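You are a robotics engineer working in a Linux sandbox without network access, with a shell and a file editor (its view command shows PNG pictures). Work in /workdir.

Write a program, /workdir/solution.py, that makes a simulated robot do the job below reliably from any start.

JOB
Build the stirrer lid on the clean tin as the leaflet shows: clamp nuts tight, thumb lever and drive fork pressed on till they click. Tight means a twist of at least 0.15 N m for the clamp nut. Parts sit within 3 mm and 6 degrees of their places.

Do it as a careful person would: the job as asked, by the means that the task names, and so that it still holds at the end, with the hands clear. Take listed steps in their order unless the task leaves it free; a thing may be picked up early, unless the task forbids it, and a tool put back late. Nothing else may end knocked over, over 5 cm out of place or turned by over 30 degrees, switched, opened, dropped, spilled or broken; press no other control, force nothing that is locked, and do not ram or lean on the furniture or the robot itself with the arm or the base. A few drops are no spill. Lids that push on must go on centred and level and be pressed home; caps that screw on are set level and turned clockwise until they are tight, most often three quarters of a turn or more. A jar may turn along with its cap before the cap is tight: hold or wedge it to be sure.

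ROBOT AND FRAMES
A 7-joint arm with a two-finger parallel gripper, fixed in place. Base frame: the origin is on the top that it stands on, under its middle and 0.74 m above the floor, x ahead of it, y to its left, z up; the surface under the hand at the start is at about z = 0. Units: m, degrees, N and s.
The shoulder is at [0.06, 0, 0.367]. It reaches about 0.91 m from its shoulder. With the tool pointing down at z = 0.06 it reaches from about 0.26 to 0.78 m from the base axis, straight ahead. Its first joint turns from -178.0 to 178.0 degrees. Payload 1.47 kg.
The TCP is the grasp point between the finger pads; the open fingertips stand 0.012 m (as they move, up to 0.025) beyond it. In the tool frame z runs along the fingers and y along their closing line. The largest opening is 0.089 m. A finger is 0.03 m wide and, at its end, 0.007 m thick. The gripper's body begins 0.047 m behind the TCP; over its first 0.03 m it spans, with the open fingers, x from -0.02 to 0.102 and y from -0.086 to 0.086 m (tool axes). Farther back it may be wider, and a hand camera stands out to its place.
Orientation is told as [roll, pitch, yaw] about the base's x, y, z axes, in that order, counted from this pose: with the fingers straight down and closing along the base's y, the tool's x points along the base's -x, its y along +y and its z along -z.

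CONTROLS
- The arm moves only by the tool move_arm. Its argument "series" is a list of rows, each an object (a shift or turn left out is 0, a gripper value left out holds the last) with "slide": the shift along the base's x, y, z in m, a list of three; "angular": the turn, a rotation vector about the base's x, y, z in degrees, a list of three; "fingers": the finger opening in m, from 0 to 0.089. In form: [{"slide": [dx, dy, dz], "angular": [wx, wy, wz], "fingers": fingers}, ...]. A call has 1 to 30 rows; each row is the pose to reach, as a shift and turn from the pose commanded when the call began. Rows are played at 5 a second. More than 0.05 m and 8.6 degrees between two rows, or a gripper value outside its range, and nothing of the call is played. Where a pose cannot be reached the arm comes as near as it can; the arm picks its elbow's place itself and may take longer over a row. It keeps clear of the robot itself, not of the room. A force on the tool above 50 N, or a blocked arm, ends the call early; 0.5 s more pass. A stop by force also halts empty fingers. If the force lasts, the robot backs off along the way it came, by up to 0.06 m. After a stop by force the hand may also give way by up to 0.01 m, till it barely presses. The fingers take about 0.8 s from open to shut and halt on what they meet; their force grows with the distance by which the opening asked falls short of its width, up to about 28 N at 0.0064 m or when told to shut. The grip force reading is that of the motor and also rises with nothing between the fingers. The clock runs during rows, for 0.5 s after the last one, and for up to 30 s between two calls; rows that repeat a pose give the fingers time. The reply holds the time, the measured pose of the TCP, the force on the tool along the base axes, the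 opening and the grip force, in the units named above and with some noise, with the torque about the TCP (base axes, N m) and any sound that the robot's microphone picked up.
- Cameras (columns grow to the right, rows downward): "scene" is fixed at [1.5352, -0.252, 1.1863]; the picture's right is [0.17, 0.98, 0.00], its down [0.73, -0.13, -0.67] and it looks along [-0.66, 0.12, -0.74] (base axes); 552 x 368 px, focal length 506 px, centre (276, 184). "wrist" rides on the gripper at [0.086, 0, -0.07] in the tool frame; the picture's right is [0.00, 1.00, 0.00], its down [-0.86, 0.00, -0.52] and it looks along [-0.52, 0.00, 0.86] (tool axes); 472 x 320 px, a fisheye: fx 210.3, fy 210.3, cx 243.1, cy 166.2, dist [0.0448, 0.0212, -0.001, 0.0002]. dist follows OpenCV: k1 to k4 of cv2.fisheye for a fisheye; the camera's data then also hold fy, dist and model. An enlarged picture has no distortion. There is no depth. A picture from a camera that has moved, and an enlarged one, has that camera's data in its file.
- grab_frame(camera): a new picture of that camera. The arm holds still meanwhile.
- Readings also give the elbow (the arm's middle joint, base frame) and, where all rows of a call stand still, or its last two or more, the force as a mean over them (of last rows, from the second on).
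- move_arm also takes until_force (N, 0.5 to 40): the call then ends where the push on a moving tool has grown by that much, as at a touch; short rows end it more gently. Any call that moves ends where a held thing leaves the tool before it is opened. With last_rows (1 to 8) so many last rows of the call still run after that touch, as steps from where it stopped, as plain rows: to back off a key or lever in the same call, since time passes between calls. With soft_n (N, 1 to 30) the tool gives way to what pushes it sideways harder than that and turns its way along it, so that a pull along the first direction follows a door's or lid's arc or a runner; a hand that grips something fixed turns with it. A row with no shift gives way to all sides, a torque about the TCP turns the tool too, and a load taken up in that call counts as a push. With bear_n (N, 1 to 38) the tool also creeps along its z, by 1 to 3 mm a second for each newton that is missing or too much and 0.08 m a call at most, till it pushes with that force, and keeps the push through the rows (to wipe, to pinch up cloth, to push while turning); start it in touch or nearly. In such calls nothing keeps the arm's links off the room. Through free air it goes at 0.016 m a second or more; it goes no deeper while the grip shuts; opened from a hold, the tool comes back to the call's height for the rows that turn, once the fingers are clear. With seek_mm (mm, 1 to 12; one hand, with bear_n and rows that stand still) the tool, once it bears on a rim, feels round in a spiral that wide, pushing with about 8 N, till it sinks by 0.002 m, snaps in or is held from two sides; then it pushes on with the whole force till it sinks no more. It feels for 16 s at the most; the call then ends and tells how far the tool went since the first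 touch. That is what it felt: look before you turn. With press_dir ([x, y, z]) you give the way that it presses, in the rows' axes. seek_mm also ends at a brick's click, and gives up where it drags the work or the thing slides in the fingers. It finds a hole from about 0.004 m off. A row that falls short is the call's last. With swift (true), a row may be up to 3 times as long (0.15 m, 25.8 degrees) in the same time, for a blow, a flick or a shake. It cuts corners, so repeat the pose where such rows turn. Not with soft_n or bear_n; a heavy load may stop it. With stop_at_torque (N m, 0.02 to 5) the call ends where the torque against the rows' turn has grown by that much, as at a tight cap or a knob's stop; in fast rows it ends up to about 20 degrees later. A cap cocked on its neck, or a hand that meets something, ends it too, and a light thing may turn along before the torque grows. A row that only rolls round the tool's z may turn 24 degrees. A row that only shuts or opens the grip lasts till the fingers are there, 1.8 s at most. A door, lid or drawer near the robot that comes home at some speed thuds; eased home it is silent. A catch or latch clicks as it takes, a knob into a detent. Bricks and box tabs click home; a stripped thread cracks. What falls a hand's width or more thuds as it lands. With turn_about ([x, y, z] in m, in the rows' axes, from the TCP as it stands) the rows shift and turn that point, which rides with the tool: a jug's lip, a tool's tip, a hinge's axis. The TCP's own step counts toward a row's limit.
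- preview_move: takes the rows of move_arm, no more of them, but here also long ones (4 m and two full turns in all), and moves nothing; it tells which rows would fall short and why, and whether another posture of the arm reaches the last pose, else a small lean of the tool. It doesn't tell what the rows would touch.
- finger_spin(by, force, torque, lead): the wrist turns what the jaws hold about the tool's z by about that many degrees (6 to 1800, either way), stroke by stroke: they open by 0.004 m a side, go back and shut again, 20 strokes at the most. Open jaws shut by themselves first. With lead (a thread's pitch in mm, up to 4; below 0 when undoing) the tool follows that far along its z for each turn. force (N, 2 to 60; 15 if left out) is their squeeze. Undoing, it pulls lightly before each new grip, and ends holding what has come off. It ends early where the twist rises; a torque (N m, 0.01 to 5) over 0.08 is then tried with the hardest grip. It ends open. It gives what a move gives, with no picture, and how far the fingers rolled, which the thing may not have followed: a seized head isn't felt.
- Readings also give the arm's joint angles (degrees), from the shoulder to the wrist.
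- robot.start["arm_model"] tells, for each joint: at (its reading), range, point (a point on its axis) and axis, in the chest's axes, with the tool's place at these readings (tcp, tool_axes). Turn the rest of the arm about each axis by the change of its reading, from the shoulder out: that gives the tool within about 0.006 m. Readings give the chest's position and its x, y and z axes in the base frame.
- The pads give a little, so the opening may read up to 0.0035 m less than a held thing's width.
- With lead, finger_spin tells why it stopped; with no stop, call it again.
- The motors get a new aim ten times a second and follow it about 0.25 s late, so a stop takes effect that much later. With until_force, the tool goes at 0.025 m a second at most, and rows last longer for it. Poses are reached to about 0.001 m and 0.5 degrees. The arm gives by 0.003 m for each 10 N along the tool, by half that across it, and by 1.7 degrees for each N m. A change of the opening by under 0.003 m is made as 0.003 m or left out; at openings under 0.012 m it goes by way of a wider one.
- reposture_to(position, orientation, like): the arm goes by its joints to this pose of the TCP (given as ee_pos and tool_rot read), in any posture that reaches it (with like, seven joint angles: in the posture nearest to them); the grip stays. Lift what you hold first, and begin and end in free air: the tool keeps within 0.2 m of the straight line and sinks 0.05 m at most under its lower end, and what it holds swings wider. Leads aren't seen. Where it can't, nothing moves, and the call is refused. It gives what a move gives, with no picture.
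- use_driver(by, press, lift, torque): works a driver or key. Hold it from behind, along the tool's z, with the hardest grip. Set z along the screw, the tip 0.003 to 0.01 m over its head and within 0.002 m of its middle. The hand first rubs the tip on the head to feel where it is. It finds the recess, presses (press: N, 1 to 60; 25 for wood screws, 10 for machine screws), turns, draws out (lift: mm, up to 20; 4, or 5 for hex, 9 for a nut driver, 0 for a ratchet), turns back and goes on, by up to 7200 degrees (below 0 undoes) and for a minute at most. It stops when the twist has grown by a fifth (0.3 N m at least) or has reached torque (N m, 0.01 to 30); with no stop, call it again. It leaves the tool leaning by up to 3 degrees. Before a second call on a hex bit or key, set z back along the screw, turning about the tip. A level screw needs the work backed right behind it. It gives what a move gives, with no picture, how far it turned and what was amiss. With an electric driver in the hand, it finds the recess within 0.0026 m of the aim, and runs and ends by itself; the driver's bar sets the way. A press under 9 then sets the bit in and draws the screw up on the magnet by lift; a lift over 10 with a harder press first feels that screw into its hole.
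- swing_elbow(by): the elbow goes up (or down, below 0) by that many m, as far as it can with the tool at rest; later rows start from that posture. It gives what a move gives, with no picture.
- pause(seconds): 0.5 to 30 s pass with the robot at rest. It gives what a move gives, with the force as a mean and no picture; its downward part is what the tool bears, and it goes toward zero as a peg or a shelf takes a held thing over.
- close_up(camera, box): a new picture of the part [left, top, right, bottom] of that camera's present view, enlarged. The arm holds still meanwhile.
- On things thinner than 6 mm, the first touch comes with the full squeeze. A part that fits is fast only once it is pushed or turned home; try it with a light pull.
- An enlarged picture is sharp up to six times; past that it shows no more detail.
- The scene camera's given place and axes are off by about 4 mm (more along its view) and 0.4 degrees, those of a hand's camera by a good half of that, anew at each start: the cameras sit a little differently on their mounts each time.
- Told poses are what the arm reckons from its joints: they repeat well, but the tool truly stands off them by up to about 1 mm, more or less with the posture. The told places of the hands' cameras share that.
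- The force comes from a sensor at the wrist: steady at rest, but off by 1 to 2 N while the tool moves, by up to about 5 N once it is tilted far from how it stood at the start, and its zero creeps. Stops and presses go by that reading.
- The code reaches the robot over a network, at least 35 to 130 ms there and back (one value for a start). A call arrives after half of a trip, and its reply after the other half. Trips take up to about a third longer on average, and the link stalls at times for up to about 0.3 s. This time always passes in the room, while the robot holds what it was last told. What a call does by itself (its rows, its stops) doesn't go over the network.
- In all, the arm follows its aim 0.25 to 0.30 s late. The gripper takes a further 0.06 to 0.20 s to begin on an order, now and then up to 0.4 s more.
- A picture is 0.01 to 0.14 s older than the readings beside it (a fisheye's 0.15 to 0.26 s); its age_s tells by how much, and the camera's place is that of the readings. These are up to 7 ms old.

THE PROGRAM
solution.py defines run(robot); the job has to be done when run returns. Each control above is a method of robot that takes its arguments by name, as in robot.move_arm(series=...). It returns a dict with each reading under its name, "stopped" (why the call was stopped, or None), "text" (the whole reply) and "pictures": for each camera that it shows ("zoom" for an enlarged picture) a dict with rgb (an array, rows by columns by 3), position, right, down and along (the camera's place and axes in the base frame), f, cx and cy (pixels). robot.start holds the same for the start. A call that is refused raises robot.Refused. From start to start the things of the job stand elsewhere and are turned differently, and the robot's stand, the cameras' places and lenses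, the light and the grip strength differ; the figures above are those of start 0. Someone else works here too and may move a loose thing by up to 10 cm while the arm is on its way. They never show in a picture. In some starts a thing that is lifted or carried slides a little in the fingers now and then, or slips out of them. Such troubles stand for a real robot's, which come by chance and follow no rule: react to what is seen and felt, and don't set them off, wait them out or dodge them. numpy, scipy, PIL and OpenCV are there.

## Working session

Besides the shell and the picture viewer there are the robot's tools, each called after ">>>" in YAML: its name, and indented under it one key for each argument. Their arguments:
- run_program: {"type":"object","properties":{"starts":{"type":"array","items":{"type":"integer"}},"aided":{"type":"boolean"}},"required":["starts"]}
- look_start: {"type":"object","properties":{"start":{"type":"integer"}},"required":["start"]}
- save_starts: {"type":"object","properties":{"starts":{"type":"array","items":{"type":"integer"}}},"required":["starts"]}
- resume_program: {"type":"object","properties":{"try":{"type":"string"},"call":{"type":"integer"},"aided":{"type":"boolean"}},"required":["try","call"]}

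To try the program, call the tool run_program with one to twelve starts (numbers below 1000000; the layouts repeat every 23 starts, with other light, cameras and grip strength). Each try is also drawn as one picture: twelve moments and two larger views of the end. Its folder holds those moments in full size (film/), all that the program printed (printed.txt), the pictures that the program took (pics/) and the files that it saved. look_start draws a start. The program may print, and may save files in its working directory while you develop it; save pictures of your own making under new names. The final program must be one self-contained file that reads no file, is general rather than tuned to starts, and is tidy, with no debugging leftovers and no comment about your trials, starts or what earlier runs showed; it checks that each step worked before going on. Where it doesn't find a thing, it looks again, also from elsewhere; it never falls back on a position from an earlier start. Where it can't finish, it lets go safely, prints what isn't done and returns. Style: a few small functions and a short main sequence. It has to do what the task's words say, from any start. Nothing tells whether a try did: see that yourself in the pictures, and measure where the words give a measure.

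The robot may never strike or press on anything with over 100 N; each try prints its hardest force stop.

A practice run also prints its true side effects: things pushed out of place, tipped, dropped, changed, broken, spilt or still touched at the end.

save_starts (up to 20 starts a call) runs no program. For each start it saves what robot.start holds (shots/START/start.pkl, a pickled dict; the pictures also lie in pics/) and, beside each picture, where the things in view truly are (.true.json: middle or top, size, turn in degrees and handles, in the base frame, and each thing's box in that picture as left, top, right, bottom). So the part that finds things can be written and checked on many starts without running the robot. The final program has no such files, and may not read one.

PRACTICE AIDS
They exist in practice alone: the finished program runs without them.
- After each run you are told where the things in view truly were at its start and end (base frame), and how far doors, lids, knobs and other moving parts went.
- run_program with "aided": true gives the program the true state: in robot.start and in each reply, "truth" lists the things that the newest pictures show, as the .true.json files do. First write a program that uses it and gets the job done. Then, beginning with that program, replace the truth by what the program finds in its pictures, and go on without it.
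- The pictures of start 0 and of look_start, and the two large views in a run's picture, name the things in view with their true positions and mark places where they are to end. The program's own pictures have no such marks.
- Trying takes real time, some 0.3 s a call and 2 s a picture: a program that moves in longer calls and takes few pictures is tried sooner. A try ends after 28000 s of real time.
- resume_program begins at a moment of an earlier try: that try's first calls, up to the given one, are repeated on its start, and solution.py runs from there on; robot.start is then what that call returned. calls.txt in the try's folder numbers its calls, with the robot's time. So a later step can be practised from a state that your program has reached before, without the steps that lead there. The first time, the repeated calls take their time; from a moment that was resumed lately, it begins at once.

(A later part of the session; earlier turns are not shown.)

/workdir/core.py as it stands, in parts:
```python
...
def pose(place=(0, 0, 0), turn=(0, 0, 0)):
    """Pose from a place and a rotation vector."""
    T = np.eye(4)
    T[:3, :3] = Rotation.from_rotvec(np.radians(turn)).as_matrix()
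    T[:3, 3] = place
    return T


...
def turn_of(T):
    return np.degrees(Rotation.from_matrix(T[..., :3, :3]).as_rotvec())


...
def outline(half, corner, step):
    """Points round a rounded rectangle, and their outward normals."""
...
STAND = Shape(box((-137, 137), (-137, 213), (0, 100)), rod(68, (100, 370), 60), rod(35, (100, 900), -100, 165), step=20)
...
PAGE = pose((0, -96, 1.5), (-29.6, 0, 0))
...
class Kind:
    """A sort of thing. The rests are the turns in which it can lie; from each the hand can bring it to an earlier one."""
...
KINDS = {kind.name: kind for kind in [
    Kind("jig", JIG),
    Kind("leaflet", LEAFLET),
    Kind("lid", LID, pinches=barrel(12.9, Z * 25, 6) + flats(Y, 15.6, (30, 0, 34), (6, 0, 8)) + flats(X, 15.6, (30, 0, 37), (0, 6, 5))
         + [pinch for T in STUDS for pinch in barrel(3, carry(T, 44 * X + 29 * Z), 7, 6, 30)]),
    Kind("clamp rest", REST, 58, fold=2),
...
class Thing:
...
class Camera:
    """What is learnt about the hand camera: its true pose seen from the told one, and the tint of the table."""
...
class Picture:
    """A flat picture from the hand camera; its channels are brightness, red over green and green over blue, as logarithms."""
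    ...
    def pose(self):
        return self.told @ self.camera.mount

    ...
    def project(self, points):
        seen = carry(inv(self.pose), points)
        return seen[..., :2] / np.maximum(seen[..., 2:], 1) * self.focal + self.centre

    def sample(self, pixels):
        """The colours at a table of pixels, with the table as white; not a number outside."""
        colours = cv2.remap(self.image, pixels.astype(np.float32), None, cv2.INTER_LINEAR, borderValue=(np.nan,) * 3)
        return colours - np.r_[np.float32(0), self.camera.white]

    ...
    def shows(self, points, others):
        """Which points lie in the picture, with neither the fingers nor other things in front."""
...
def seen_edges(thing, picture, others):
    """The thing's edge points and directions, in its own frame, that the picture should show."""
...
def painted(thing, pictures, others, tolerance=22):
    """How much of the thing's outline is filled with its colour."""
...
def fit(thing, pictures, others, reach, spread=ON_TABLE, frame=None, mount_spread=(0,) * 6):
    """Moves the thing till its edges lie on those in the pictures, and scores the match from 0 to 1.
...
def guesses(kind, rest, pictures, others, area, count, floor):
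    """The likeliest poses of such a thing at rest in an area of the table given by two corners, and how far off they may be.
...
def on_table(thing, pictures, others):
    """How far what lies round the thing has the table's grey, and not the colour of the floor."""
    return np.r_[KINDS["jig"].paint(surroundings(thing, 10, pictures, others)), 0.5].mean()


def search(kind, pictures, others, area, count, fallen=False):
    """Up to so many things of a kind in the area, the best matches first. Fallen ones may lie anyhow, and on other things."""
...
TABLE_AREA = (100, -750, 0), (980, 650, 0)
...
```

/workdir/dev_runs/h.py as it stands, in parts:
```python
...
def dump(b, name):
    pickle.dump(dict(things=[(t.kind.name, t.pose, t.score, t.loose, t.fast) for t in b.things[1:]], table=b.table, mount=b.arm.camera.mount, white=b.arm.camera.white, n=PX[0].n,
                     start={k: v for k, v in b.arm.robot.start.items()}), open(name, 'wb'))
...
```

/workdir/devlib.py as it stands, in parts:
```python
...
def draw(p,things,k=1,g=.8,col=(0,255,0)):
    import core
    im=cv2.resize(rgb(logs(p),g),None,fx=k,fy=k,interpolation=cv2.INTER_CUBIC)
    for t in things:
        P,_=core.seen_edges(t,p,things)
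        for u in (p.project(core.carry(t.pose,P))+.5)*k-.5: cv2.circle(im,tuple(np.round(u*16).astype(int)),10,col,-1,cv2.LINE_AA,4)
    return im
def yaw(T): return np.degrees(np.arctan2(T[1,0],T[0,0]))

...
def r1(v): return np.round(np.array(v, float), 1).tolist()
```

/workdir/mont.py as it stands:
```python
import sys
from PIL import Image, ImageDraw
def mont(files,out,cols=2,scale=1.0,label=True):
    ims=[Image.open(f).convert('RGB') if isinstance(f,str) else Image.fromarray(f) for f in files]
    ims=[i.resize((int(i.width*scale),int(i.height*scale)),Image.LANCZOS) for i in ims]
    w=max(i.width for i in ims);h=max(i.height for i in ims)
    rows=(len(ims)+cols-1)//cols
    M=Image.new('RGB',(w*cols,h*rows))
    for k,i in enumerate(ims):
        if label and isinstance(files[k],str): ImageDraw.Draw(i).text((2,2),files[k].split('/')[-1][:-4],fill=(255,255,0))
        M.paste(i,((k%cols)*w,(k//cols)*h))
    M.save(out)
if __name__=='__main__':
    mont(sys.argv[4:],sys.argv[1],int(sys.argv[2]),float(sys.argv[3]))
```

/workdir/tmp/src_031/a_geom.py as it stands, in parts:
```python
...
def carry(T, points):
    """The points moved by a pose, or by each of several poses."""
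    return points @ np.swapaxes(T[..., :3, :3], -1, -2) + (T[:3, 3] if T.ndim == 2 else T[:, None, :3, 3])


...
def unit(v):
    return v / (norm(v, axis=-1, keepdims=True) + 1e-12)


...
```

```bash
cd /workdir && cat > t_ov.py <<'E'
"""cached overviews"""
from devlib import *
import os, core as C
from core import *
C.say = lambda *a: None
def load(n):
    d=pickle.load(open(f'tmp/ov/{n}.pkl','rb')); cam=Camera(d['mount'],d['white']); pics=[]
    for im,told,f,c,tool,op in d['pics']:
        p=Picture(np.zeros((4,4,3),np.float32),told,cam,f,c,tool,op); p.image=im.astype(np.float32); pics.append(p)
    return pics,[Thing(Kind("stand", STAND), pose(), loose=False),Thing(KINDS['jig'],d['jig'])],d['known']
ALL=sorted(f[:-4] for f in os.listdir('tmp/ov'))
E
cat > tmp/leaf2.py <<'E'
import sys; sys.path.insert(0,'/workdir')
from t_ov import *
K=KINDS['leaflet']; TR={}
for n in ALL:
    pics,things,known=load(n); t0=time.time()
    poses,step=guesses(K,K.rests[0],pics,things,TABLE_AREA,30,None); t1=time.time()-t0
    tr=[]
    for T in poses:
        t=Thing(K,T); fit(t,pics,things,1.3*step); tr.append(t)
    sc=[round(float(t.score),2) for t in tr]
    b=max(tr,key=lambda t:t.score)
    b2=max([b]+[u for dx in(-201,-100.6,-50,50,100.6,201) for u in [Thing(K,b.pose@pose(dx*X))] if fit(u,pics,things,10)>-1],key=lambda t:t.score)
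    TR[n]=b2.pose
    print(n,f'{t1:.0f}s',len(poses),'rank',int(np.argmax(sc)),max(sc),sc[:5],'|',round(float(b2.score),2),r1(b2.middle),round(yaw(b2.pose)),round(painted(b2,pics,things),2),round(on_table(b2,pics,things),2),flush=True)
pickle.dump(TR,open('tmp/leaf_true.pkl','wb'))
E
time ./py tmp/leaf2.py
```

```text
026_start1 4s 30 rank 1 0.32 [0.08, 0.32, 0.09, 0.24, 0.18] | 0.32 [463.7, -378.6, 132.0] 135 0.95 0.94
026_start25 3s 30 rank 4 0.46 [0.07, 0.07, 0.3, 0.13, 0.46] | 0.46 [441.5, -306.3, 132.9] 145 0.95 0.95
026_start26 4s 30 rank 2 0.38 [0.37, 0.21, 0.38, 0.11, 0.08] | 0.48 [520.7, -515.5, 132.7] 140 0.94 0.92
026_start28 4s 30 rank 1 0.47 [0.09, 0.47, 0.13, 0.08, 0.2] | 0.47 [590.1, -469.4, 133.5] 133 0.95 0.93
026_start7 3s 30 rank 13 0.3 [0.21, 0.19, 0.19, 0.15, 0.11] | 0.51 [639.6, -521.7, 133.5] 133 0.94 0.92
026_start9 4s 30 rank 3 0.35 [0.34, 0.11, 0.13, 0.35, 0.16] | 0.49 [551.0, -342.1, 135.4] 141 0.93 0.94
031_start1 4s 30 rank 2 0.31 [0.07, 0.07, 0.31, 0.25, 0.17] | 0.31 [463.4, -378.7, 132.0] 135 0.95 0.94
031_start25 4s 30 rank 4 0.46 [0.06, 0.06, 0.39, 0.11, 0.46] | 0.46 [441.5, -307.5, 132.8] 145 0.95 0.95
031_start26 3s 30 rank 2 0.38 [0.35, 0.19, 0.38, 0.11, 0.15] | 0.48 [520.7, -515.5, 132.6] 140 0.94 0.9
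031_start30 4s 30 rank 0 0.53 [0.53, 0.19, 0.14, 0.18, 0.11] | 0.53 [637.9, -522.7, 133.3] 133 0.93 0.94
031_start31 4s 30 rank 0 0.41 [0.41, 0.06, 0.06, 0.3, 0.11] | 0.41 [589.1, -392.5, 132.3] 131 0.97 0.95
031_start9 4s 30 rank 1 0.38 [0.12, 0.38, 0.12, 0.29, 0.15] | 0.38 [548.6, -341.5, 133.8] 142 0.94 0.94
037_start46 4s 30 rank 0 0.42 [0.42, 0.19, 0.07, 0.1, 0.34] | 0.42 [516.1, -513.9, 133.0] 133 0.96 0.92
037_start47 4s 30 rank 4 0.29 [0.07, 0.28, 0.07, 0.24, 0.29] | 0.29 [432.2, -355.1, 134.1] 134 0.94 0.94
037_start50 4s 30 rank 0 0.55 [0.55, 0.41, 0.07, 0.07, 0.15] | 0.55 [539.5, -531.9, 133.5] 128 0.95 0.92
037_start51 4s 30 rank 1 0.42 [0.1, 0.42, 0.14, 0.09, 0.2] | 0.42 [590.9, -470.2, 133.1] 132 0.95 0.95
037_start52 4s 30 rank 1 0.35 [0.07, 0.35, 0.09, 0.27, 0.12] | 0.35 [469.4, -358.4, 133.5] 132 0.95 0.95
037_start56 4s 30 rank 7 0.37 [0.08, 0.17, 0.06, 0.25, 0.16] | 0.37 [481.8, 137.7, 133.0] -37 0.95 0.96
043_start12 4s 30 rank 2 0.41 [0.28, 0.1, 0.41, 0.12, 0.24] | 0.41 [196.9, 384.4, 133.3] 0 0.94 0.94
043_start13 4s 30 rank 1 0.32 [0.11, 0.32, 0.12, 0.25, 0.15] | 0.41 [423.8, -313.9, 134.1] 135 0.95 0.94
043_start14 4s 30 rank 0 0.34 [0.34, 0.34, 0.1, 0.19, 0.15] | 0.35 [580.8, -572.5, 133.3] 139 0.97 0.92
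043_start15 4s 30 rank 1 0.52 [0.07, 0.52, 0.17, 0.06, 0.1] | 0.52 [599.8, -485.8, 133.6] 137 0.95 0.92
043_start16 4s 30 rank 14 0.28 [0.16, 0.22, 0.14, 0.07, 0.2] | 0.29 [472.8, -447.8, 132.3] 138 0.96 0.95
043_start17 4s 30 rank 0 0.4 [0.4, 0.32, 0.05, 0.06, 0.15] | 0.4 [501.1, -492.2, 133.5] 143 0.93 0.93
044_start13 4s 30 rank 3 0.34 [0.12, 0.31, 0.13, 0.34, 0.18] | 0.34 [422.5, -312.8, 133.2] 135 0.96 0.94
044_start14 4s 30 rank 0 0.35 [0.35, 0.1, 0.33, 0.1, 0.15] | 0.36 [581.5, -571.8, 133.5] 139 0.96 0.92
044_start16 4s 30 rank 4 0.43 [0.2, 0.09, 0.14, 0.04, 0.43] | 0.43 [420.5, -399.7, 132.4] 139 0.94 0.94
real	3m26.418s
user	3m24.827s
sys	0m0.624s
```

```bash
cd /workdir && cat > tmp/leaf3.py <<'E'
import sys; sys.path.insert(0,'/workdir')
from t_ov import *
K=KINDS['leaflet']; TR=pickle.load(open('tmp/leaf_true.pkl','rb')); rows=[]
for n in sys.argv[1:]:
    pics,things,known=load(n); t=Thing(K,TR[n])
    o=np.argsort([-len(seen_edges(t,p,things)[0]) for p in pics])[:3]
    rows.append(np.hstack([draw(pics[i],things+[t],0.5) for i in sorted(o)]))
cv2.imwrite('tmp/a.png',np.vstack(rows)[...,::-1])
E
./py tmp/leaf3.py 044_start16 037_start47 044_start14
```

```text
(no output)
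```

View /workdir/tmp/a.png

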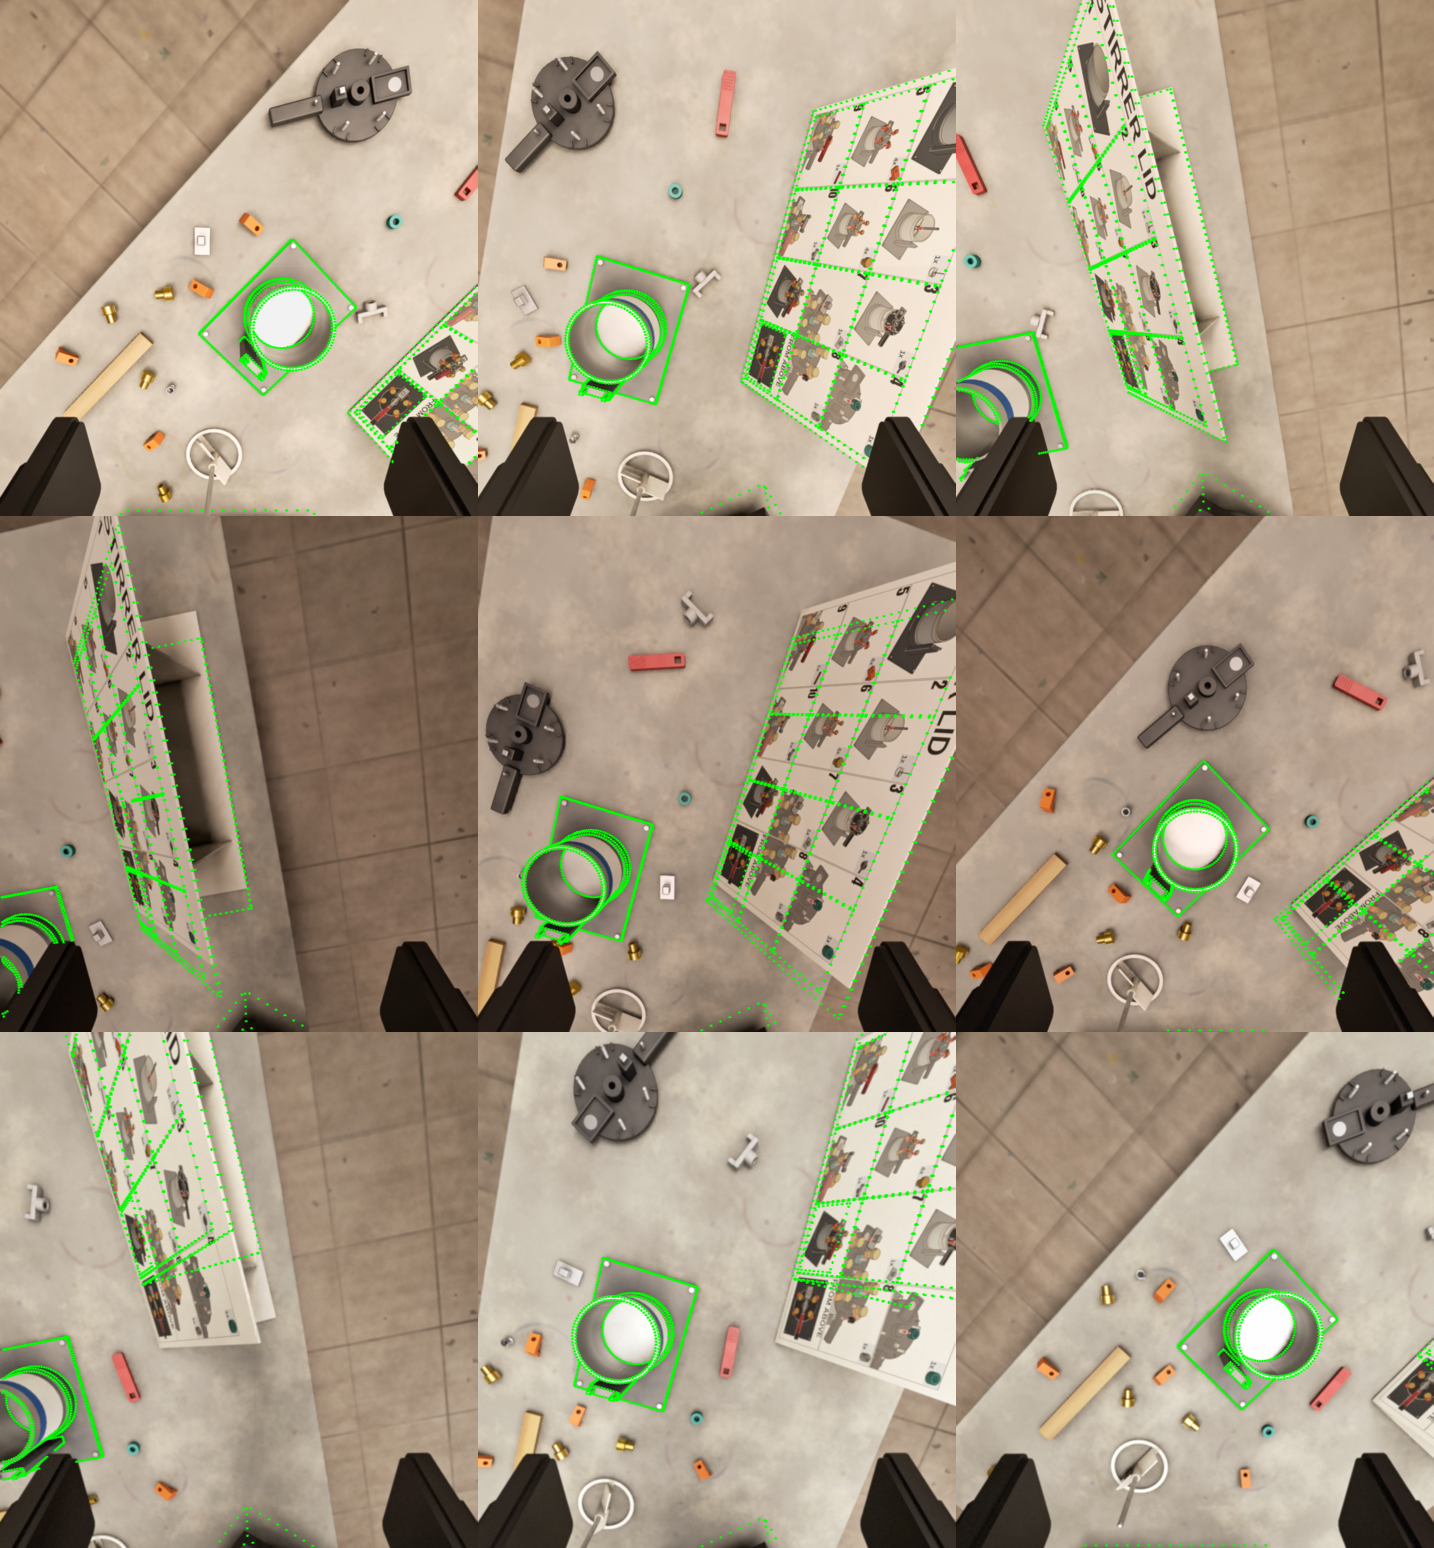

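```bash
cd /workdir && cat src/a_geom.py && cat > tmp/leaf4.py <<'E'
import sys; sys.path.insert(0,'/workdir')
from t_ov import *
K=KINDS['leaflet']; TR={}
G=np.array([(x,0,z) for x in np.linspace(-1,1,9) for z in np.linspace(-1,1,7)])
RIM=G[np.abs(G).max(1)==1]
def dark(T,pics,others):
    marks=[]
    for p in pics:
        a,b=(carry(T@PAGE,(150.5,-1,43.5)+RIM*s) for s in((41,0,27),(50,0,36)))
        sh=p.shows(a,others)&p.shows(b,others)&((T@PAGE)[:3,1]@unit(p.eye-a[0])<-0.2)
        if sh.any(): marks+=list(np.clip(p.sample(p.project(b[sh])[None])[0,:,0]-p.sample(p.project(a[sh])[None])[0,:,0],-1,1))
    return np.sum(marks)/(len(marks)+10)
for n in ALL:
    pics,things,known=load(n); t0=time.time()
    poses,step=guesses(K,K.rests[0],pics,things,TABLE_AREA,16,None); t1=time.time()-t0
    tr=[]
    for T in poses:
        t=Thing(K,T); fit(t,pics,things,1.3*step)
        t.pose=max((t.pose@pose(X*s) for s in range(-240,241,6)),key=lambda T:dark(T,pics,[]))
        fit(t,pics,things,8); t.d=dark(t.pose,pics,things); tr.append(t)
    b=max(tr,key=lambda t:t.score*t.d); TR[n]=b.pose
    good=[i for i,t in enumerate(tr) if norm(t.middle-b.middle)<10]
    bad=max([t for t in tr if norm(t.middle-b.middle)>=10],key=lambda t:t.score*t.d)
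    print(n,f'{time.time()-t0:.0f}s',f'{b.score:.2f} {b.d:.2f}',r1(b.middle),round(yaw(b.pose)),good,f'| {bad.score:.2f} {bad.d:.2f} {norm(bad.middle-b.middle):.0f}',flush=True)
pickle.dump(TR,open('tmp/leaf_true.pkl','wb'))
E
time ./py tmp/leaf4.py
```

```text
import itertools
from collections import namedtuple
from contextlib import suppress
from dataclasses import dataclass, field
from functools import lru_cache, partial

import cv2
import numpy as np
from numpy.linalg import inv, norm
from scipy.spatial.transform import Rotation

# Lengths are in mm and angles in degrees; a pose is a 4 x 4 matrix.

X, Y, Z = np.eye(3)


def pose(place=(0, 0, 0), turn=(0, 0, 0)):
    """Pose from a place and a rotation vector."""
    T = np.eye(4)
    T[:3, :3] = Rotation.from_rotvec(np.radians(turn)).as_matrix()
    T[:3, 3] = place
    return T


def turned(axis, angle):
    return pose(turn=axis * angle)


def turn_of(T):
    return np.degrees(Rotation.from_matrix(T[..., :3, :3]).as_rotvec())


def carry(T, points):
    """The points moved by a pose, or by each of several poses."""
    return points @ np.swapaxes(T[..., :3, :3], -1, -2) + (T[:3, 3] if T.ndim == 2 else T[:, None, :3, 3])


def raised(T, height):
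    return pose(Z * height) @ T


def unit(v):
    return v / (norm(v, axis=-1, keepdims=True) + 1e-12)


# ---------------------------------------------------------------- shapes

def box(x, y, z, corner=0.0, frame=np.eye(4), sign=1):
    """A block over three ranges, with rounded upright corners; sign -1 cuts it away."""
    low, high = np.transpose([x, y, z])
    return frame @ pose((low + high) / 2), np.abs(high - low) / 2, corner, sign


def rod(radius, z, x=0.0, y=0.0, frame=np.eye(4), sign=1):
    return box((x - radius, x + radius), (y - radius, y + radius), z, radius, frame, sign)


def outline(half, corner, step):
    """Points round a rounded rectangle, and their outward normals."""
    points, normals = [], []
    for k, (sx, sy) in enumerate([(1, 1), (-1, 1), (-1, -1), (1, -1)]):
        centre = (half[:2] - corner) * (sx, sy)
        arc = (np.arange(n := round(1.57 * corner / step)) + 0.5) / max(n, 1)
        for a in (k + arc) * np.pi / 2:
            normals.append((np.cos(a), np.sin(a)))
            points.append(centre + corner * np.array(normals[-1]))
        out = np.array([(0, 1), (-1, 0), (0, -1), (1, 0)][k])
        length = 2 * (half[k % 2] - corner)
        for s in (np.arange(n := int(np.ceil(length / step - 1e-6))) + 0.5) / max(n, 1):
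            normals.append(out)
            points.append(centre + corner * out + s * length * np.array([-out[1], out[0]]))
    return np.pad(np.reshape(points, (-1, 2)), ((0, 0), (0, 1))), np.pad(np.reshape(normals, (-1, 2)), ((0, 0), (0, 1)))


class Shape:
    """A union of blocks, less the cut ones. It knows its distance field and its edges."""

    def __init__(self, *blocks, step=2.0):
        frames, halves, corners, signs = map(np.array, zip(*blocks))
        self.blocks, self.step = blocks, step
        self.into = inv(frames).astype(np.float32)
        self.half, self.corner, self.solid = halves.astype(np.float32), corners.astype(np.float32), signs > 0
        rims, uprights = [], []
        for T, half, corner, sign in blocks:
            R = T[:3, :3]
            points, normals = outline(half, corner, step)
            for end in (-1, 1):
                rims.append(np.hstack([carry(T, points + end * half[2] * Z), normals @ R.T,
                                       np.tile(end * R[:, 2], (len(points), 1))]))
            count = int(np.ceil(2 * half[2] / step))
            centres = {(sx * (half[0] - corner) + 0.0, sy * (half[1] - corner) + 0.0) for sx in (-1, 1) for sy in (-1, 1)}
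            for (x, y), z in itertools.product(centres, (np.arange(count) + 0.5) / count * 2 - 1):
                if corner == 0:
                    rims.append([np.r_[carry(T, np.array([x, y, z * half[2]])), R[:, 0], R[:, 1]]])
                elif sign > 0:
                    uprights.append(np.r_[carry(T, np.array([x, y, z * half[2]])), R[:, 2], corner])
        point, a, b = np.split(np.vstack(rims), 3, axis=1)
        filled = sum(self.distance(point + 0.2 * (i * a + j * b)) < 0 for i in (-1, 1) for j in (-1, 1))
        self.points, self.tangents = point[filled % 2 == 1], np.cross(a, b)[filled % 2 == 1]
        self.uprights = np.reshape(uprights, (-1, 7))
        self.middle = (self.points.min(0) + self.points.max(0)) / 2
        self.radius = norm(self.points - self.middle, axis=1).max()
        cloud = np.random.default_rng(0).uniform(self.points.min(0), self.points.max(0), (3000, 3))
        self.core = cloud[self.distance(cloud) < -0.3][:60]

    def distance(self, points):
        """Signed distance, a little short of the true one off the corners."""
        p = np.reshape(points, (-1, 3)).astype(np.float32).T
        q = np.abs(self.into[:, :3, :3] @ p + self.into[:, :3, 3:]) - self.half[..., None]
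        r = self.corner[:, None]
        x, y = q[:, 0] + r, q[:, 1] + r
        d = np.maximum(np.hypot(np.maximum(x, 0), np.maximum(y, 0)) + np.minimum(np.maximum(x, y), 0) - r, q[:, 2])
        d = np.maximum(d[self.solid].min(0), -d[~self.solid].min(0, initial=np.inf))
        return d.reshape(np.shape(points)[:-1])

    def free_way(self, points, ends):
        """How far one gets from each point toward its end before entering the shape; infinite if all the way."""
        length = norm(ends - points, axis=1)
        rays, gone = (ends - points) / length[:, None], np.full(len(points), 0.6)
        hit, live = np.zeros(len(points), bool), np.arange(len(points))
        while len(live):
            d = self.distance(points[live] + rays[live] * gone[live, None])
            hit[live] = d < -0.08
            gone[live] += np.where(d < -0.08, d, np.maximum(d, np.minimum(0.5 * gone[live], 2)))
            live = live[~hit[live] & (gone[live] < length[live])]
        return np.where(hit, gone, np.inf)

    def hides(self, points, eye):
        return np.isfinite(self.free_way(points, eye))

    def edges(self, eye):
        """The edge points and their directions that are seen from the eye."""
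        centre, axis, radius = np.split(self.uprights, [3, 6], axis=1)
        toward = eye - centre
        toward -= axis * np.sum(toward * axis, 1, keepdims=True)
        cos = np.minimum(radius / (norm(toward, axis=1, keepdims=True) + 1e-9), 1)
        sides = np.vstack([centre + radius * (cos * unit(toward) + s * np.sqrt(1 - cos ** 2) * unit(np.cross(axis, toward)))
                           for s in (-1, 1)])
        bare = self.distance(sides) > -0.02
        points = np.vstack([self.points, sides[bare]])
        tangents = np.vstack([self.tangents, np.vstack([axis, axis])[bare]])
        seen = ~self.hides(points, eye) & (np.abs(np.sum(unit(eye - points) * tangents, 1)) < 0.97)
        return points[seen], tangents[seen]

    def skin(self, step):
        """Points all over the surface."""
        points = []
        for T, half, corner, _ in self.blocks:
            for inset in np.arange(0, half[:2].min(), step):
                ring = outline(half - inset, max(corner - inset, 0), step)[0]
                points += [carry(T, ring + z * Z) for z in np.linspace(-1, 1, 2 if inset else 2 + int(2 * half[2] / step)) * half[2]]
        points = np.vstack(points)
        return points[self.distance(points) > -0.1]
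026_start1 10s 0.38 0.81 [462.5, -377.5, 131.6] 135 [1, 3, 15] | 0.07 0.28 802
026_start25 10s 0.49 0.83 [441.4, -306.0, 132.8] 145 [2, 4, 12] | 0.29 0.10 70
026_start26 10s 0.47 0.81 [520.5, -515.6, 132.6] 139 [0, 2] | 0.06 0.16 557
026_start28 9s 0.46 0.53 [590.3, -470.3, 134.1] 133 [1, 5] | 0.08 0.10 240
026_start7 9s 0.51 0.68 [639.6, -521.7, 133.4] 133 [13] | 0.20 0.75 12
026_start9 9s 0.37 0.85 [551.2, -343.6, 134.6] 142 [0, 3, 7] | 0.14 0.10 112
031_start1 10s 0.39 0.83 [462.0, -377.7, 131.6] 135 [2, 3] | 0.14 0.17 192
031_start25 9s 0.47 0.80 [441.0, -307.2, 132.9] 145 [2, 4, 12] | 0.09 0.24 306
031_start26 10s 0.47 0.81 [520.6, -515.5, 132.6] 139 [0, 2] | 0.14 0.12 834
031_start30 9s 0.58 0.68 [638.2, -522.4, 133.5] 133 [0, 9] | 0.22 0.10 407
031_start31 9s 0.46 0.81 [589.5, -393.7, 132.3] 131 [0, 3, 6, 15] | 0.20 0.11 71
031_start9 10s 0.50 0.65 [550.0, -341.2, 135.2] 142 [1, 3, 8] | 0.06 0.30 809
037_start46 10s 0.49 0.83 [516.8, -513.3, 132.9] 134 [0, 4] | 0.19 0.10 831
037_start47 9s 0.46 0.77 [457.1, -380.6, 135.0] 135 [1, 4, 14] | 0.26 0.25 82
037_start50 10s 0.56 0.86 [539.5, -531.8, 133.9] 128 [0, 1] | 0.09 0.09 665
037_start51 8s 0.51 0.55 [591.8, -470.0, 133.0] 133 [1, 8] | 0.07 0.04 302
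037_start52 8s 0.37 0.72 [469.8, -358.2, 134.0] 132 [1, 3, 11] | 0.11 0.08 291
037_start56 9s 0.47 0.82 [480.1, 137.8, 133.0] -36 [3, 7] | 0.07 0.20 839
043_start12 7s 0.44 0.71 [197.0, 384.1, 133.6] 0 [2] | 0.12 0.19 640
043_start13 9s 0.43 0.62 [424.5, -314.0, 134.1] 135 [1, 3, 5] | 0.05 0.18 352
043_start14 9s 0.45 0.81 [505.0, -505.3, 133.3] 138 [0, 1, 14] | 0.08 0.08 769
043_start15 8s 0.54 0.80 [599.5, -486.0, 134.0] 137 [1, 8] | 0.24 0.13 69
043_start16 9s 0.47 0.80 [421.8, -401.5, 132.5] 138 [14] | 0.16 0.29 80
043_start17 9s 0.44 0.82 [501.4, -491.7, 133.9] 144 [0, 1] | 0.05 0.27 644
044_start13 8s 0.38 0.78 [424.5, -314.7, 134.1] 135 [1, 3, 8, 10] | 0.19 0.25 114
044_start14 8s 0.44 0.79 [505.5, -504.6, 133.6] 139 [0, 2, 15] | 0.08 0.09 768
044_start16 8s 0.47 0.87 [421.9, -401.4, 132.3] 138 [4] | 0.16 0.29 80
real	4m3.958s
user	4m3.147s
sys	0m0.456s
```

```bash
cd /workdir && cp tmp/leaf_true.pkl tmp/leaf_ok.pkl && cat > tmp/leaf5.py <<'E'
import sys; sys.path.insert(0,'/workdir')
from t_ov import *
K=KINDS['leaflet']; TR=pickle.load(open('tmp/leaf_ok.pkl','rb'))
def dark(poses,pics,margin):
    rim,out=outline(np.array([45.5,31.5]),0,14)
    frame=PAGE@pose((150.5,-1,43.5),(90,0,0)); total,count=0,10
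    for p in pics:
        inner,outer=(p.sample(p.project(carry(poses@frame,rim+m*out)))[...,0] for m in(-margin,margin))
        facing=np.sum((poses@frame)[:,:3,2]*unit(p.eye-(poses@frame)[:,:3,3]),1)>0.2
        step=np.where(facing[:,None],np.clip(outer-inner,-1,1),np.nan)
        total,count=total+np.nansum(step,1),count+np.isfinite(step).sum(1)
    return total/count
for n in ALL[int(sys.argv[1])::2]:
    pics,things,known=load(n); t0=time.time(); true=Thing(K,TR[n])
    poses,step=guesses(K,K.rests[0],pics,things,TABLE_AREA,120,None); t1=time.time()-t0
    S=np.array([pose(X*s) for s in range(-240,241,6)]); res=[]
    for T in poses:
        d=dark(T@S,pics,9); res.append((d.max(),T@S[d.argmax()]))
    good=[i for i,(d,T) in enumerate(res) if norm(T[:3,3]-true.pose[:3,3])<20 and norm(turn_of(T@inv(true.pose)))<6]
    o=list(np.argsort([-d for d,_ in res]))
    print(n,f'{t1:.0f} {time.time()-t0:.0f}s',good,'by dark',sorted(o.index(i) for i in good),[round(float(res[i][0]),2) for i in o[:8]],flush=True)
E
(./py tmp/leaf5.py 0 > tmp/o0.txt &  ./py tmp/leaf5.py 1 > tmp/o1.txt; wait); cat tmp/o0.txt tmp/o1.txt | sort
```

```text
026_start1 3 4s [1, 3, 15] by dark [0, 1, 2] [0.71, 0.71, 0.7, 0.57, 0.42, 0.36, 0.35, 0.35]
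026_start25 4 4s [2, 4, 12, 17, 23, 68, 94] by dark [0, 1, 2, 3, 4, 5, 6] [0.68, 0.68, 0.68, 0.65, 0.62, 0.61, 0.51, 0.37]
026_start26 3 3s [0, 2, 18, 25, 32, 66] by dark [0, 1, 2, 3, 4, 5] [0.85, 0.83, 0.79, 0.72, 0.68, 0.45, 0.28, 0.26]
026_start28 3 3s [1, 5, 25, 36, 81] by dark [0, 1, 2, 3, 18] [0.76, 0.68, 0.61, 0.57, 0.43, 0.35, 0.33, 0.31]
026_start7 3 3s [0, 13] by dark [0, 3] [0.69, 0.53, 0.45, 0.4, 0.27, 0.25, 0.24, 0.23]
026_start9 3 3s [0, 3, 7, 24] by dark [0, 1, 2, 15] [0.77, 0.71, 0.64, 0.42, 0.36, 0.36, 0.34, 0.33]
031_start1 3 3s [2, 3, 17] by dark [0, 1, 2] [0.73, 0.73, 0.73, 0.46, 0.36, 0.36, 0.34, 0.31]
031_start25 3 3s [2, 4, 12, 21] by dark [0, 1, 2, 3] [0.69, 0.68, 0.67, 0.67, 0.45, 0.45, 0.44, 0.37]
031_start26 3 3s [0, 2, 18, 23, 58, 70, 105] by dark [0, 1, 2, 3, 4, 5, 7] [0.85, 0.83, 0.79, 0.72, 0.68, 0.46, 0.38, 0.38]
031_start30 3 3s [0, 9, 79, 118] by dark [0, 1, 3, 9] [0.76, 0.71, 0.61, 0.5, 0.34, 0.27, 0.27, 0.27]
031_start31 3 3s [0, 3, 6, 15] by dark [0, 1, 2, 3] [0.83, 0.83, 0.82, 0.81, 0.42, 0.37, 0.35, 0.33]
031_start9 3 3s [1, 3, 8, 16] by dark [0, 1, 2, 3] [0.79, 0.78, 0.76, 0.73, 0.49, 0.46, 0.37, 0.34]
037_start46 3 3s [0, 4, 17, 40, 69] by dark [0, 1, 2, 3, 4] [0.8, 0.74, 0.52, 0.42, 0.35, 0.29, 0.27, 0.27]
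037_start47 3 3s [1, 4, 14, 33] by dark [0, 1, 2, 3] [0.75, 0.74, 0.73, 0.72, 0.42, 0.38, 0.37, 0.37]
037_start50 3 3s [0, 1, 35, 98] by dark [0, 1, 2, 5] [0.85, 0.83, 0.81, 0.33, 0.28, 0.26, 0.26, 0.25]
037_start51 3 3s [1, 8, 17, 51] by dark [0, 1, 2, 3] [0.81, 0.78, 0.75, 0.46, 0.43, 0.31, 0.28, 0.26]
037_start52 3 3s [1, 3, 11, 26, 34, 48] by dark [0, 1, 2, 3, 4, 5] [0.77, 0.76, 0.76, 0.72, 0.71, 0.56, 0.41, 0.35]
037_start56 3 3s [3, 7, 104] by dark [0, 1, 2] [0.74, 0.68, 0.6, 0.34, 0.29, 0.28, 0.28, 0.27]
043_start12 3 3s [2, 24, 35, 52] by dark [0, 1, 2, 3] [0.64, 0.64, 0.64, 0.38, 0.36, 0.36, 0.35, 0.31]
043_start13 3 4s [1, 3, 5, 16, 38] by dark [0, 1, 2, 3, 7] [0.7, 0.69, 0.69, 0.64, 0.37, 0.32, 0.31, 0.3]
043_start14 3 3s [0, 1, 14, 33] by dark [0, 1, 2, 22] [0.86, 0.81, 0.78, 0.57, 0.36, 0.35, 0.32, 0.28]
043_start15 3 3s [1, 8, 29, 55, 86] by dark [0, 1, 2, 3, 4] [0.8, 0.77, 0.75, 0.62, 0.56, 0.41, 0.36, 0.34]
043_start16 3 4s [14, 23] by dark [0, 2] [0.7, 0.49, 0.41, 0.37, 0.31, 0.3, 0.25, 0.24]
043_start17 3 3s [0, 1, 16, 28] by dark [0, 1, 4, 8] [0.83, 0.55, 0.51, 0.35, 0.33, 0.31, 0.28, 0.28]
044_start13 3 3s [1, 3, 8, 10, 28, 73] by dark [0, 1, 2, 3, 4, 5] [0.72, 0.72, 0.72, 0.71, 0.71, 0.61, 0.38, 0.38]
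044_start14 3 3s [0, 2, 15, 17] by dark [0, 1, 2, 12] [0.86, 0.75, 0.71, 0.47, 0.34, 0.29, 0.28, 0.25]
044_start16 3 3s [0, 4, 23] by dark [0, 1, 2] [0.7, 0.7, 0.49, 0.33, 0.26, 0.24, 0.24, 0.24]
```

```bash
cd /workdir && cat ed.py && cat > tmp/rest1.py <<'E'
import sys; sys.path.insert(0,'/workdir')
from t_ov import *
K=KINDS['clamp rest']; TR=pickle.load(open('tmp/leaf_ok.pkl','rb'))
for n in ALL[int(sys.argv[1])::2]:
    pics,things,known=load(n); t0=time.time(); things.append(Thing(KINDS['leaflet'],TR[n]))
    poses,step=guesses(K,K.rests[0],pics,things,TABLE_AREA,25,None); t1=time.time()-t0; tr=[]
    for T in poses:
        t=Thing(K,T); fit(t,pics,things,1.3*step); t.p,t.o=painted(t,pics,things),on_table(t,pics,things); tr.append(t)
    b=max(tr,key=lambda t:t.score*t.p*t.o)
    good=[i for i,t in enumerate(tr) if norm(t.middle-b.middle)<5]
    bad=max([t for t in tr if norm(t.middle-b.middle)>=5],key=lambda t:t.score*t.p*t.o,default=b)
    print(n,f'{t1:.0f} {time.time()-t0:.0f}s',f'{b.score:.2f} {b.p:.2f} {b.o:.2f}',r1(b.middle),round(yaw(b.pose)),good,f'| {bad.score:.2f} {bad.p:.2f} {bad.o:.2f} {norm(bad.middle-b.middle):.0f}',flush=True)
E
(./py tmp/rest1.py 0 > tmp/o0.txt &  ./py tmp/rest1.py 1 > tmp/o1.txt; wait); cat tmp/o0.txt tmp/o1.txt | sort
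```

```text
def sub(f,*pairs):
    p='/workdir/'+f;s=open(p).read()
    for a,b in zip(pairs[::2],pairs[1::2]):
        assert a in s,(f,a)
        s=s.replace(a,b)
    open(p,'w').write(s)
def between(f,a,b,new):
    p='/workdir/'+f;s=open(p).read();i=s.index(a);j=s.index(b,i+1) if b else len(s)
    open(p,'w').write(s[:i]+new+s[j:])
026_start1 0 1s 0.55 0.54 0.98 [390.0, 291.1, 5.5] 135 [0] | 0.39 0.45 0.91 47
026_start25 0 1s 0.39 0.32 0.98 [426.2, 256.2, 6.1] 136 [2] | 0.28 0.51 0.82 131
026_start26 0 1s 0.59 0.39 0.98 [425.1, 183.5, 4.6] 135 [2] | 0.41 0.58 0.87 163
026_start28 0 1s 0.61 0.88 0.98 [456.4, 218.9, 7.8] 135 [0] | 0.47 0.68 0.89 35
026_start7 0 1s 0.64 0.51 0.98 [459.3, 150.4, 6.6] 135 [0] | 0.46 0.45 0.95 35
026_start9 0 1s 0.52 0.56 0.98 [387.8, 294.2, 6.5] 136 [2] | 0.38 0.67 0.84 169
031_start1 0 1s 0.55 0.54 0.97 [389.7, 291.1, 5.3] 135 [0] | 0.40 0.46 0.88 47
031_start25 0 1s 0.42 0.36 0.98 [427.5, 255.2, 5.8] 136 [2] | 0.27 0.57 0.83 150
031_start26 0 1s 0.63 0.39 0.98 [424.8, 183.7, 4.3] 135 [1] | 0.39 0.53 0.85 174
031_start30 0 1s 0.70 0.85 0.98 [458.5, 147.8, 4.6] 135 [0] | 0.54 0.74 0.94 27
031_start31 0 1s 0.50 0.83 0.98 [426.0, 256.7, 6.3] 135 [0] | 0.40 0.72 0.97 31
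031_start9 0 1s 0.57 0.56 0.97 [385.5, 293.6, 6.7] 136 [2] | 0.40 0.66 0.84 165
037_start46 0 1s 0.72 0.53 0.98 [424.1, 186.3, 5.1] 135 [0] | 0.51 0.45 0.96 32
037_start47 0 1s 0.66 0.81 0.98 [388.9, 287.4, 5.4] 135 [0] | 0.49 0.69 0.94 33
037_start50 0 1s 0.70 0.74 0.98 [461.8, 147.6, 4.6] 135 [0] | 0.52 0.64 0.96 31
037_start51 0 1s 0.63 0.53 0.98 [457.6, 219.7, 6.2] 135 [0] | 0.49 0.43 0.93 26
037_start52 0 1s 0.63 0.59 0.98 [388.3, 291.2, 5.5] 135 [0] | 0.43 0.48 0.96 53
037_start56 0 1s 0.71 0.90 0.96 [531.5, -501.4, 5.4] 135 [0] | 0.49 0.77 0.84 33
043_start12 0 1s 0.59 0.63 0.97 [679.8, -30.5, 6.9] -180 [0, 1] | 0.45 0.57 0.90 32
043_start13 0 1s 0.53 0.67 0.98 [386.9, 292.5, 6.4] 136 [0] | 0.39 0.58 0.95 32
043_start14 0 1s 0.58 0.61 0.98 [424.5, 184.7, 5.8] 135 [0] | 0.49 0.52 0.96 28
043_start15 0 1s 0.66 0.76 0.98 [461.0, 220.0, 4.7] 135 [0] | 0.46 0.65 0.84 37
043_start16 0 1s 0.64 0.34 0.97 [389.7, 220.3, 4.5] 135 [0] | 0.40 0.51 0.89 149
043_start17 0 1s 0.74 0.78 0.98 [460.6, 149.8, 5.9] 135 [0] | 0.55 0.65 0.94 32
044_start13 0 1s 0.54 0.66 0.98 [386.7, 293.1, 6.5] 136 [0] | 0.40 0.56 0.92 31
044_start14 0 1s 0.72 0.61 0.98 [424.2, 184.8, 5.5] 135 [0] | 0.48 0.53 0.95 31
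044_start16 0 1s 0.63 0.34 0.97 [389.2, 220.3, 4.7] 135 [0] | 0.38 0.49 0.88 149
```

```bash
cd /workdir && cat > tmp/rest2.py <<'E'
import sys; sys.path.insert(0,'/workdir')
from t_ov import *
import re
K=KINDS['clamp rest']
for l in sorted(open('tmp/o0.txt').readlines()+open('tmp/o1.txt').readlines()):
    n=l.split()[0]; m=re.search(r'\[([-\d., ]+)\] (-?\d+)',l); c=np.array(eval(m[1])); T=pose(c-6*Z,Z*int(m[2]))
    pics,things,known=load(n); out=[]
    for p in pics:
        P=carry(T,np.array([(x,y,12) for x in range(-80,81,20) for y in(-6,0,6)])); P=P[p.shows(P,things)]
        if len(P)>5:
            b,r,y=np.nanmedian(p.sample(p.project(P)[None])[0],0); out.append(f'h{np.degrees(np.arctan2(y,r)):.0f} s{np.hypot(r,y):.2f} b{b:.1f}')
    p=pics[2]; b,r,y=np.nanmedian(p.sample(np.array([[(u,v) for u in range(20,120,10) for v in range(20,120,10)]]))[0],0)
    print(n,out,f'floor h{np.degrees(np.arctan2(y,r)):.0f} s{np.hypot(r,y):.2f}',np.round(p.camera.white,2))
E
./py tmp/rest2.py
```

```text
026_start1 ['h66 s0.16 b5.3', 'h67 s0.17 b5.3', 'h70 s0.26 b5.2', 'h72 s0.30 b5.2'] floor h40 s0.13 [0.06 0.05]
026_start25 ['h100 s0.15 b5.3', 'h79 s0.17 b5.4', 'h71 s0.27 b5.3', 'h77 s0.35 b5.2'] floor h40 s0.15 [0.1 0.1]
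026_start26 ['h66 s0.13 b5.4', 'h66 s0.14 b5.4', 'h69 s0.23 b5.2', 'h71 s0.28 b5.4'] floor h46 s0.16 [0.04 0.07]
026_start28 ['h70 s0.39 b5.0', 'h65 s0.33 b5.0', 'h67 s0.24 b5.1', 'h68 s0.22 b5.2'] floor h42 s0.13 [0.07 0.11]
026_start7 ['h66 s0.15 b5.4', 'h66 s0.15 b5.4', 'h68 s0.24 b5.3', 'h72 s0.29 b5.2'] floor h41 s0.18 [0.06 0.07]
026_start9 ['h66 s0.17 b5.3', 'h67 s0.18 b5.4', 'h69 s0.29 b5.2', 'h59 s0.16 b3.8'] floor h41 s0.16 [0.07 0.14]
031_start1 ['h67 s0.16 b5.3', 'h67 s0.17 b5.3', 'h70 s0.27 b5.2', 'h72 s0.30 b5.2'] floor h41 s0.13 [0.06 0.05]
031_start25 ['h85 s0.15 b5.3', 'h87 s0.17 b5.4', 'h72 s0.27 b5.3', 'h72 s0.36 b5.2'] floor h40 s0.15 [0.1 0.1]
031_start26 ['h64 s0.12 b5.4', 'h64 s0.14 b5.4', 'h68 s0.23 b5.2', 'h70 s0.28 b5.4'] floor h44 s0.16 [0.04 0.07]
031_start30 ['h68 s0.39 b5.0', 'h62 s0.32 b5.0', 'h67 s0.23 b5.1', 'h68 s0.23 b5.1'] floor h39 s0.13 [0.06 0.06]
031_start31 ['h67 s0.40 b5.0', 'h65 s0.33 b5.0', 'h69 s0.24 b5.2', 'h69 s0.22 b5.2'] floor h41 s0.13 [0.09 0.11]
031_start9 ['h68 s0.17 b5.3', 'h68 s0.18 b5.4', 'h71 s0.29 b5.2', 'h63 s0.17 b3.7'] floor h42 s0.16 [0.07 0.14]
037_start46 ['h64 s0.15 b5.3', 'h65 s0.16 b5.3', 'h68 s0.26 b5.2', 'h71 s0.31 b5.2'] floor h45 s0.15 [0.03 0.11]
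037_start47 ['h71 s0.38 b5.0', 'h66 s0.33 b5.0', 'h68 s0.23 b5.1', 'h67 s0.22 b5.1'] floor h42 s0.13 [0.14 0.14]
037_start50 ['h69 s0.35 b5.2', 'h64 s0.30 b5.1', 'h63 s0.20 b5.2', 'h63 s0.20 b5.3'] floor h41 s0.11 [0.05 0.07]
037_start51 ['h61 s0.14 b5.4', 'h62 s0.15 b5.4', 'h67 s0.23 b5.3', 'h69 s0.27 b5.3'] floor h49 s0.12 [-0.01  0.01]
037_start52 ['h64 s0.16 b5.4', 'h65 s0.17 b5.4', 'h68 s0.27 b5.3', 'h71 s0.30 b5.4'] floor h41 s0.13 [0.04 0.05]
037_start56 ['h65 s0.25 b5.2', 'h68 s0.31 b5.2'] floor h34 s0.13 [0.02 0.04]
043_start12 ['h64 s0.16 b5.3', 'h67 s0.19 b5.2', 'h70 s0.34 b5.1'] floor h-124 s0.01 [0.04 0.07]
043_start13 ['h74 s0.35 b5.2', 'h71 s0.31 b5.1', 'h70 s0.20 b5.1', 'h69 s0.19 b5.3'] floor h40 s0.13 [0.08 0.1 ]
043_start14 ['h73 s0.35 b5.2', 'h69 s0.29 b5.2', 'h71 s0.19 b5.3', 'h70 s0.17 b5.4'] floor h39 s0.14 [0.06 0.1 ]
043_start15 ['h72 s0.37 b5.2', 'h68 s0.31 b5.1', 'h70 s0.22 b5.2', 'h70 s0.20 b5.3'] floor h42 s0.13 [0.07 0.07]
043_start16 ['h66 s0.13 b5.4', 'h67 s0.14 b5.4', 'h69 s0.24 b5.3'] floor h49 s0.17 [0.09 0.11]
043_start17 ['h70 s0.37 b5.2', 'h64 s0.31 b5.1', 'h68 s0.22 b5.3', 'h69 s0.22 b5.3'] floor h39 s0.12 [0.08 0.15]
044_start13 ['h74 s0.34 b5.2', 'h71 s0.31 b5.1', 'h70 s0.20 b5.1', 'h70 s0.19 b5.3'] floor h40 s0.13 [0.08 0.1 ]
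044_start14 ['h70 s0.35 b5.2', 'h69 s0.29 b5.2', 'h70 s0.19 b5.3', 'h70 s0.17 b5.4'] floor h38 s0.14 [0.06 0.1 ]
044_start16 ['h66 s0.12 b5.4', 'h67 s0.14 b5.4', 'h69 s0.24 b5.3'] floor h48 s0.17 [0.09 0.11]
```

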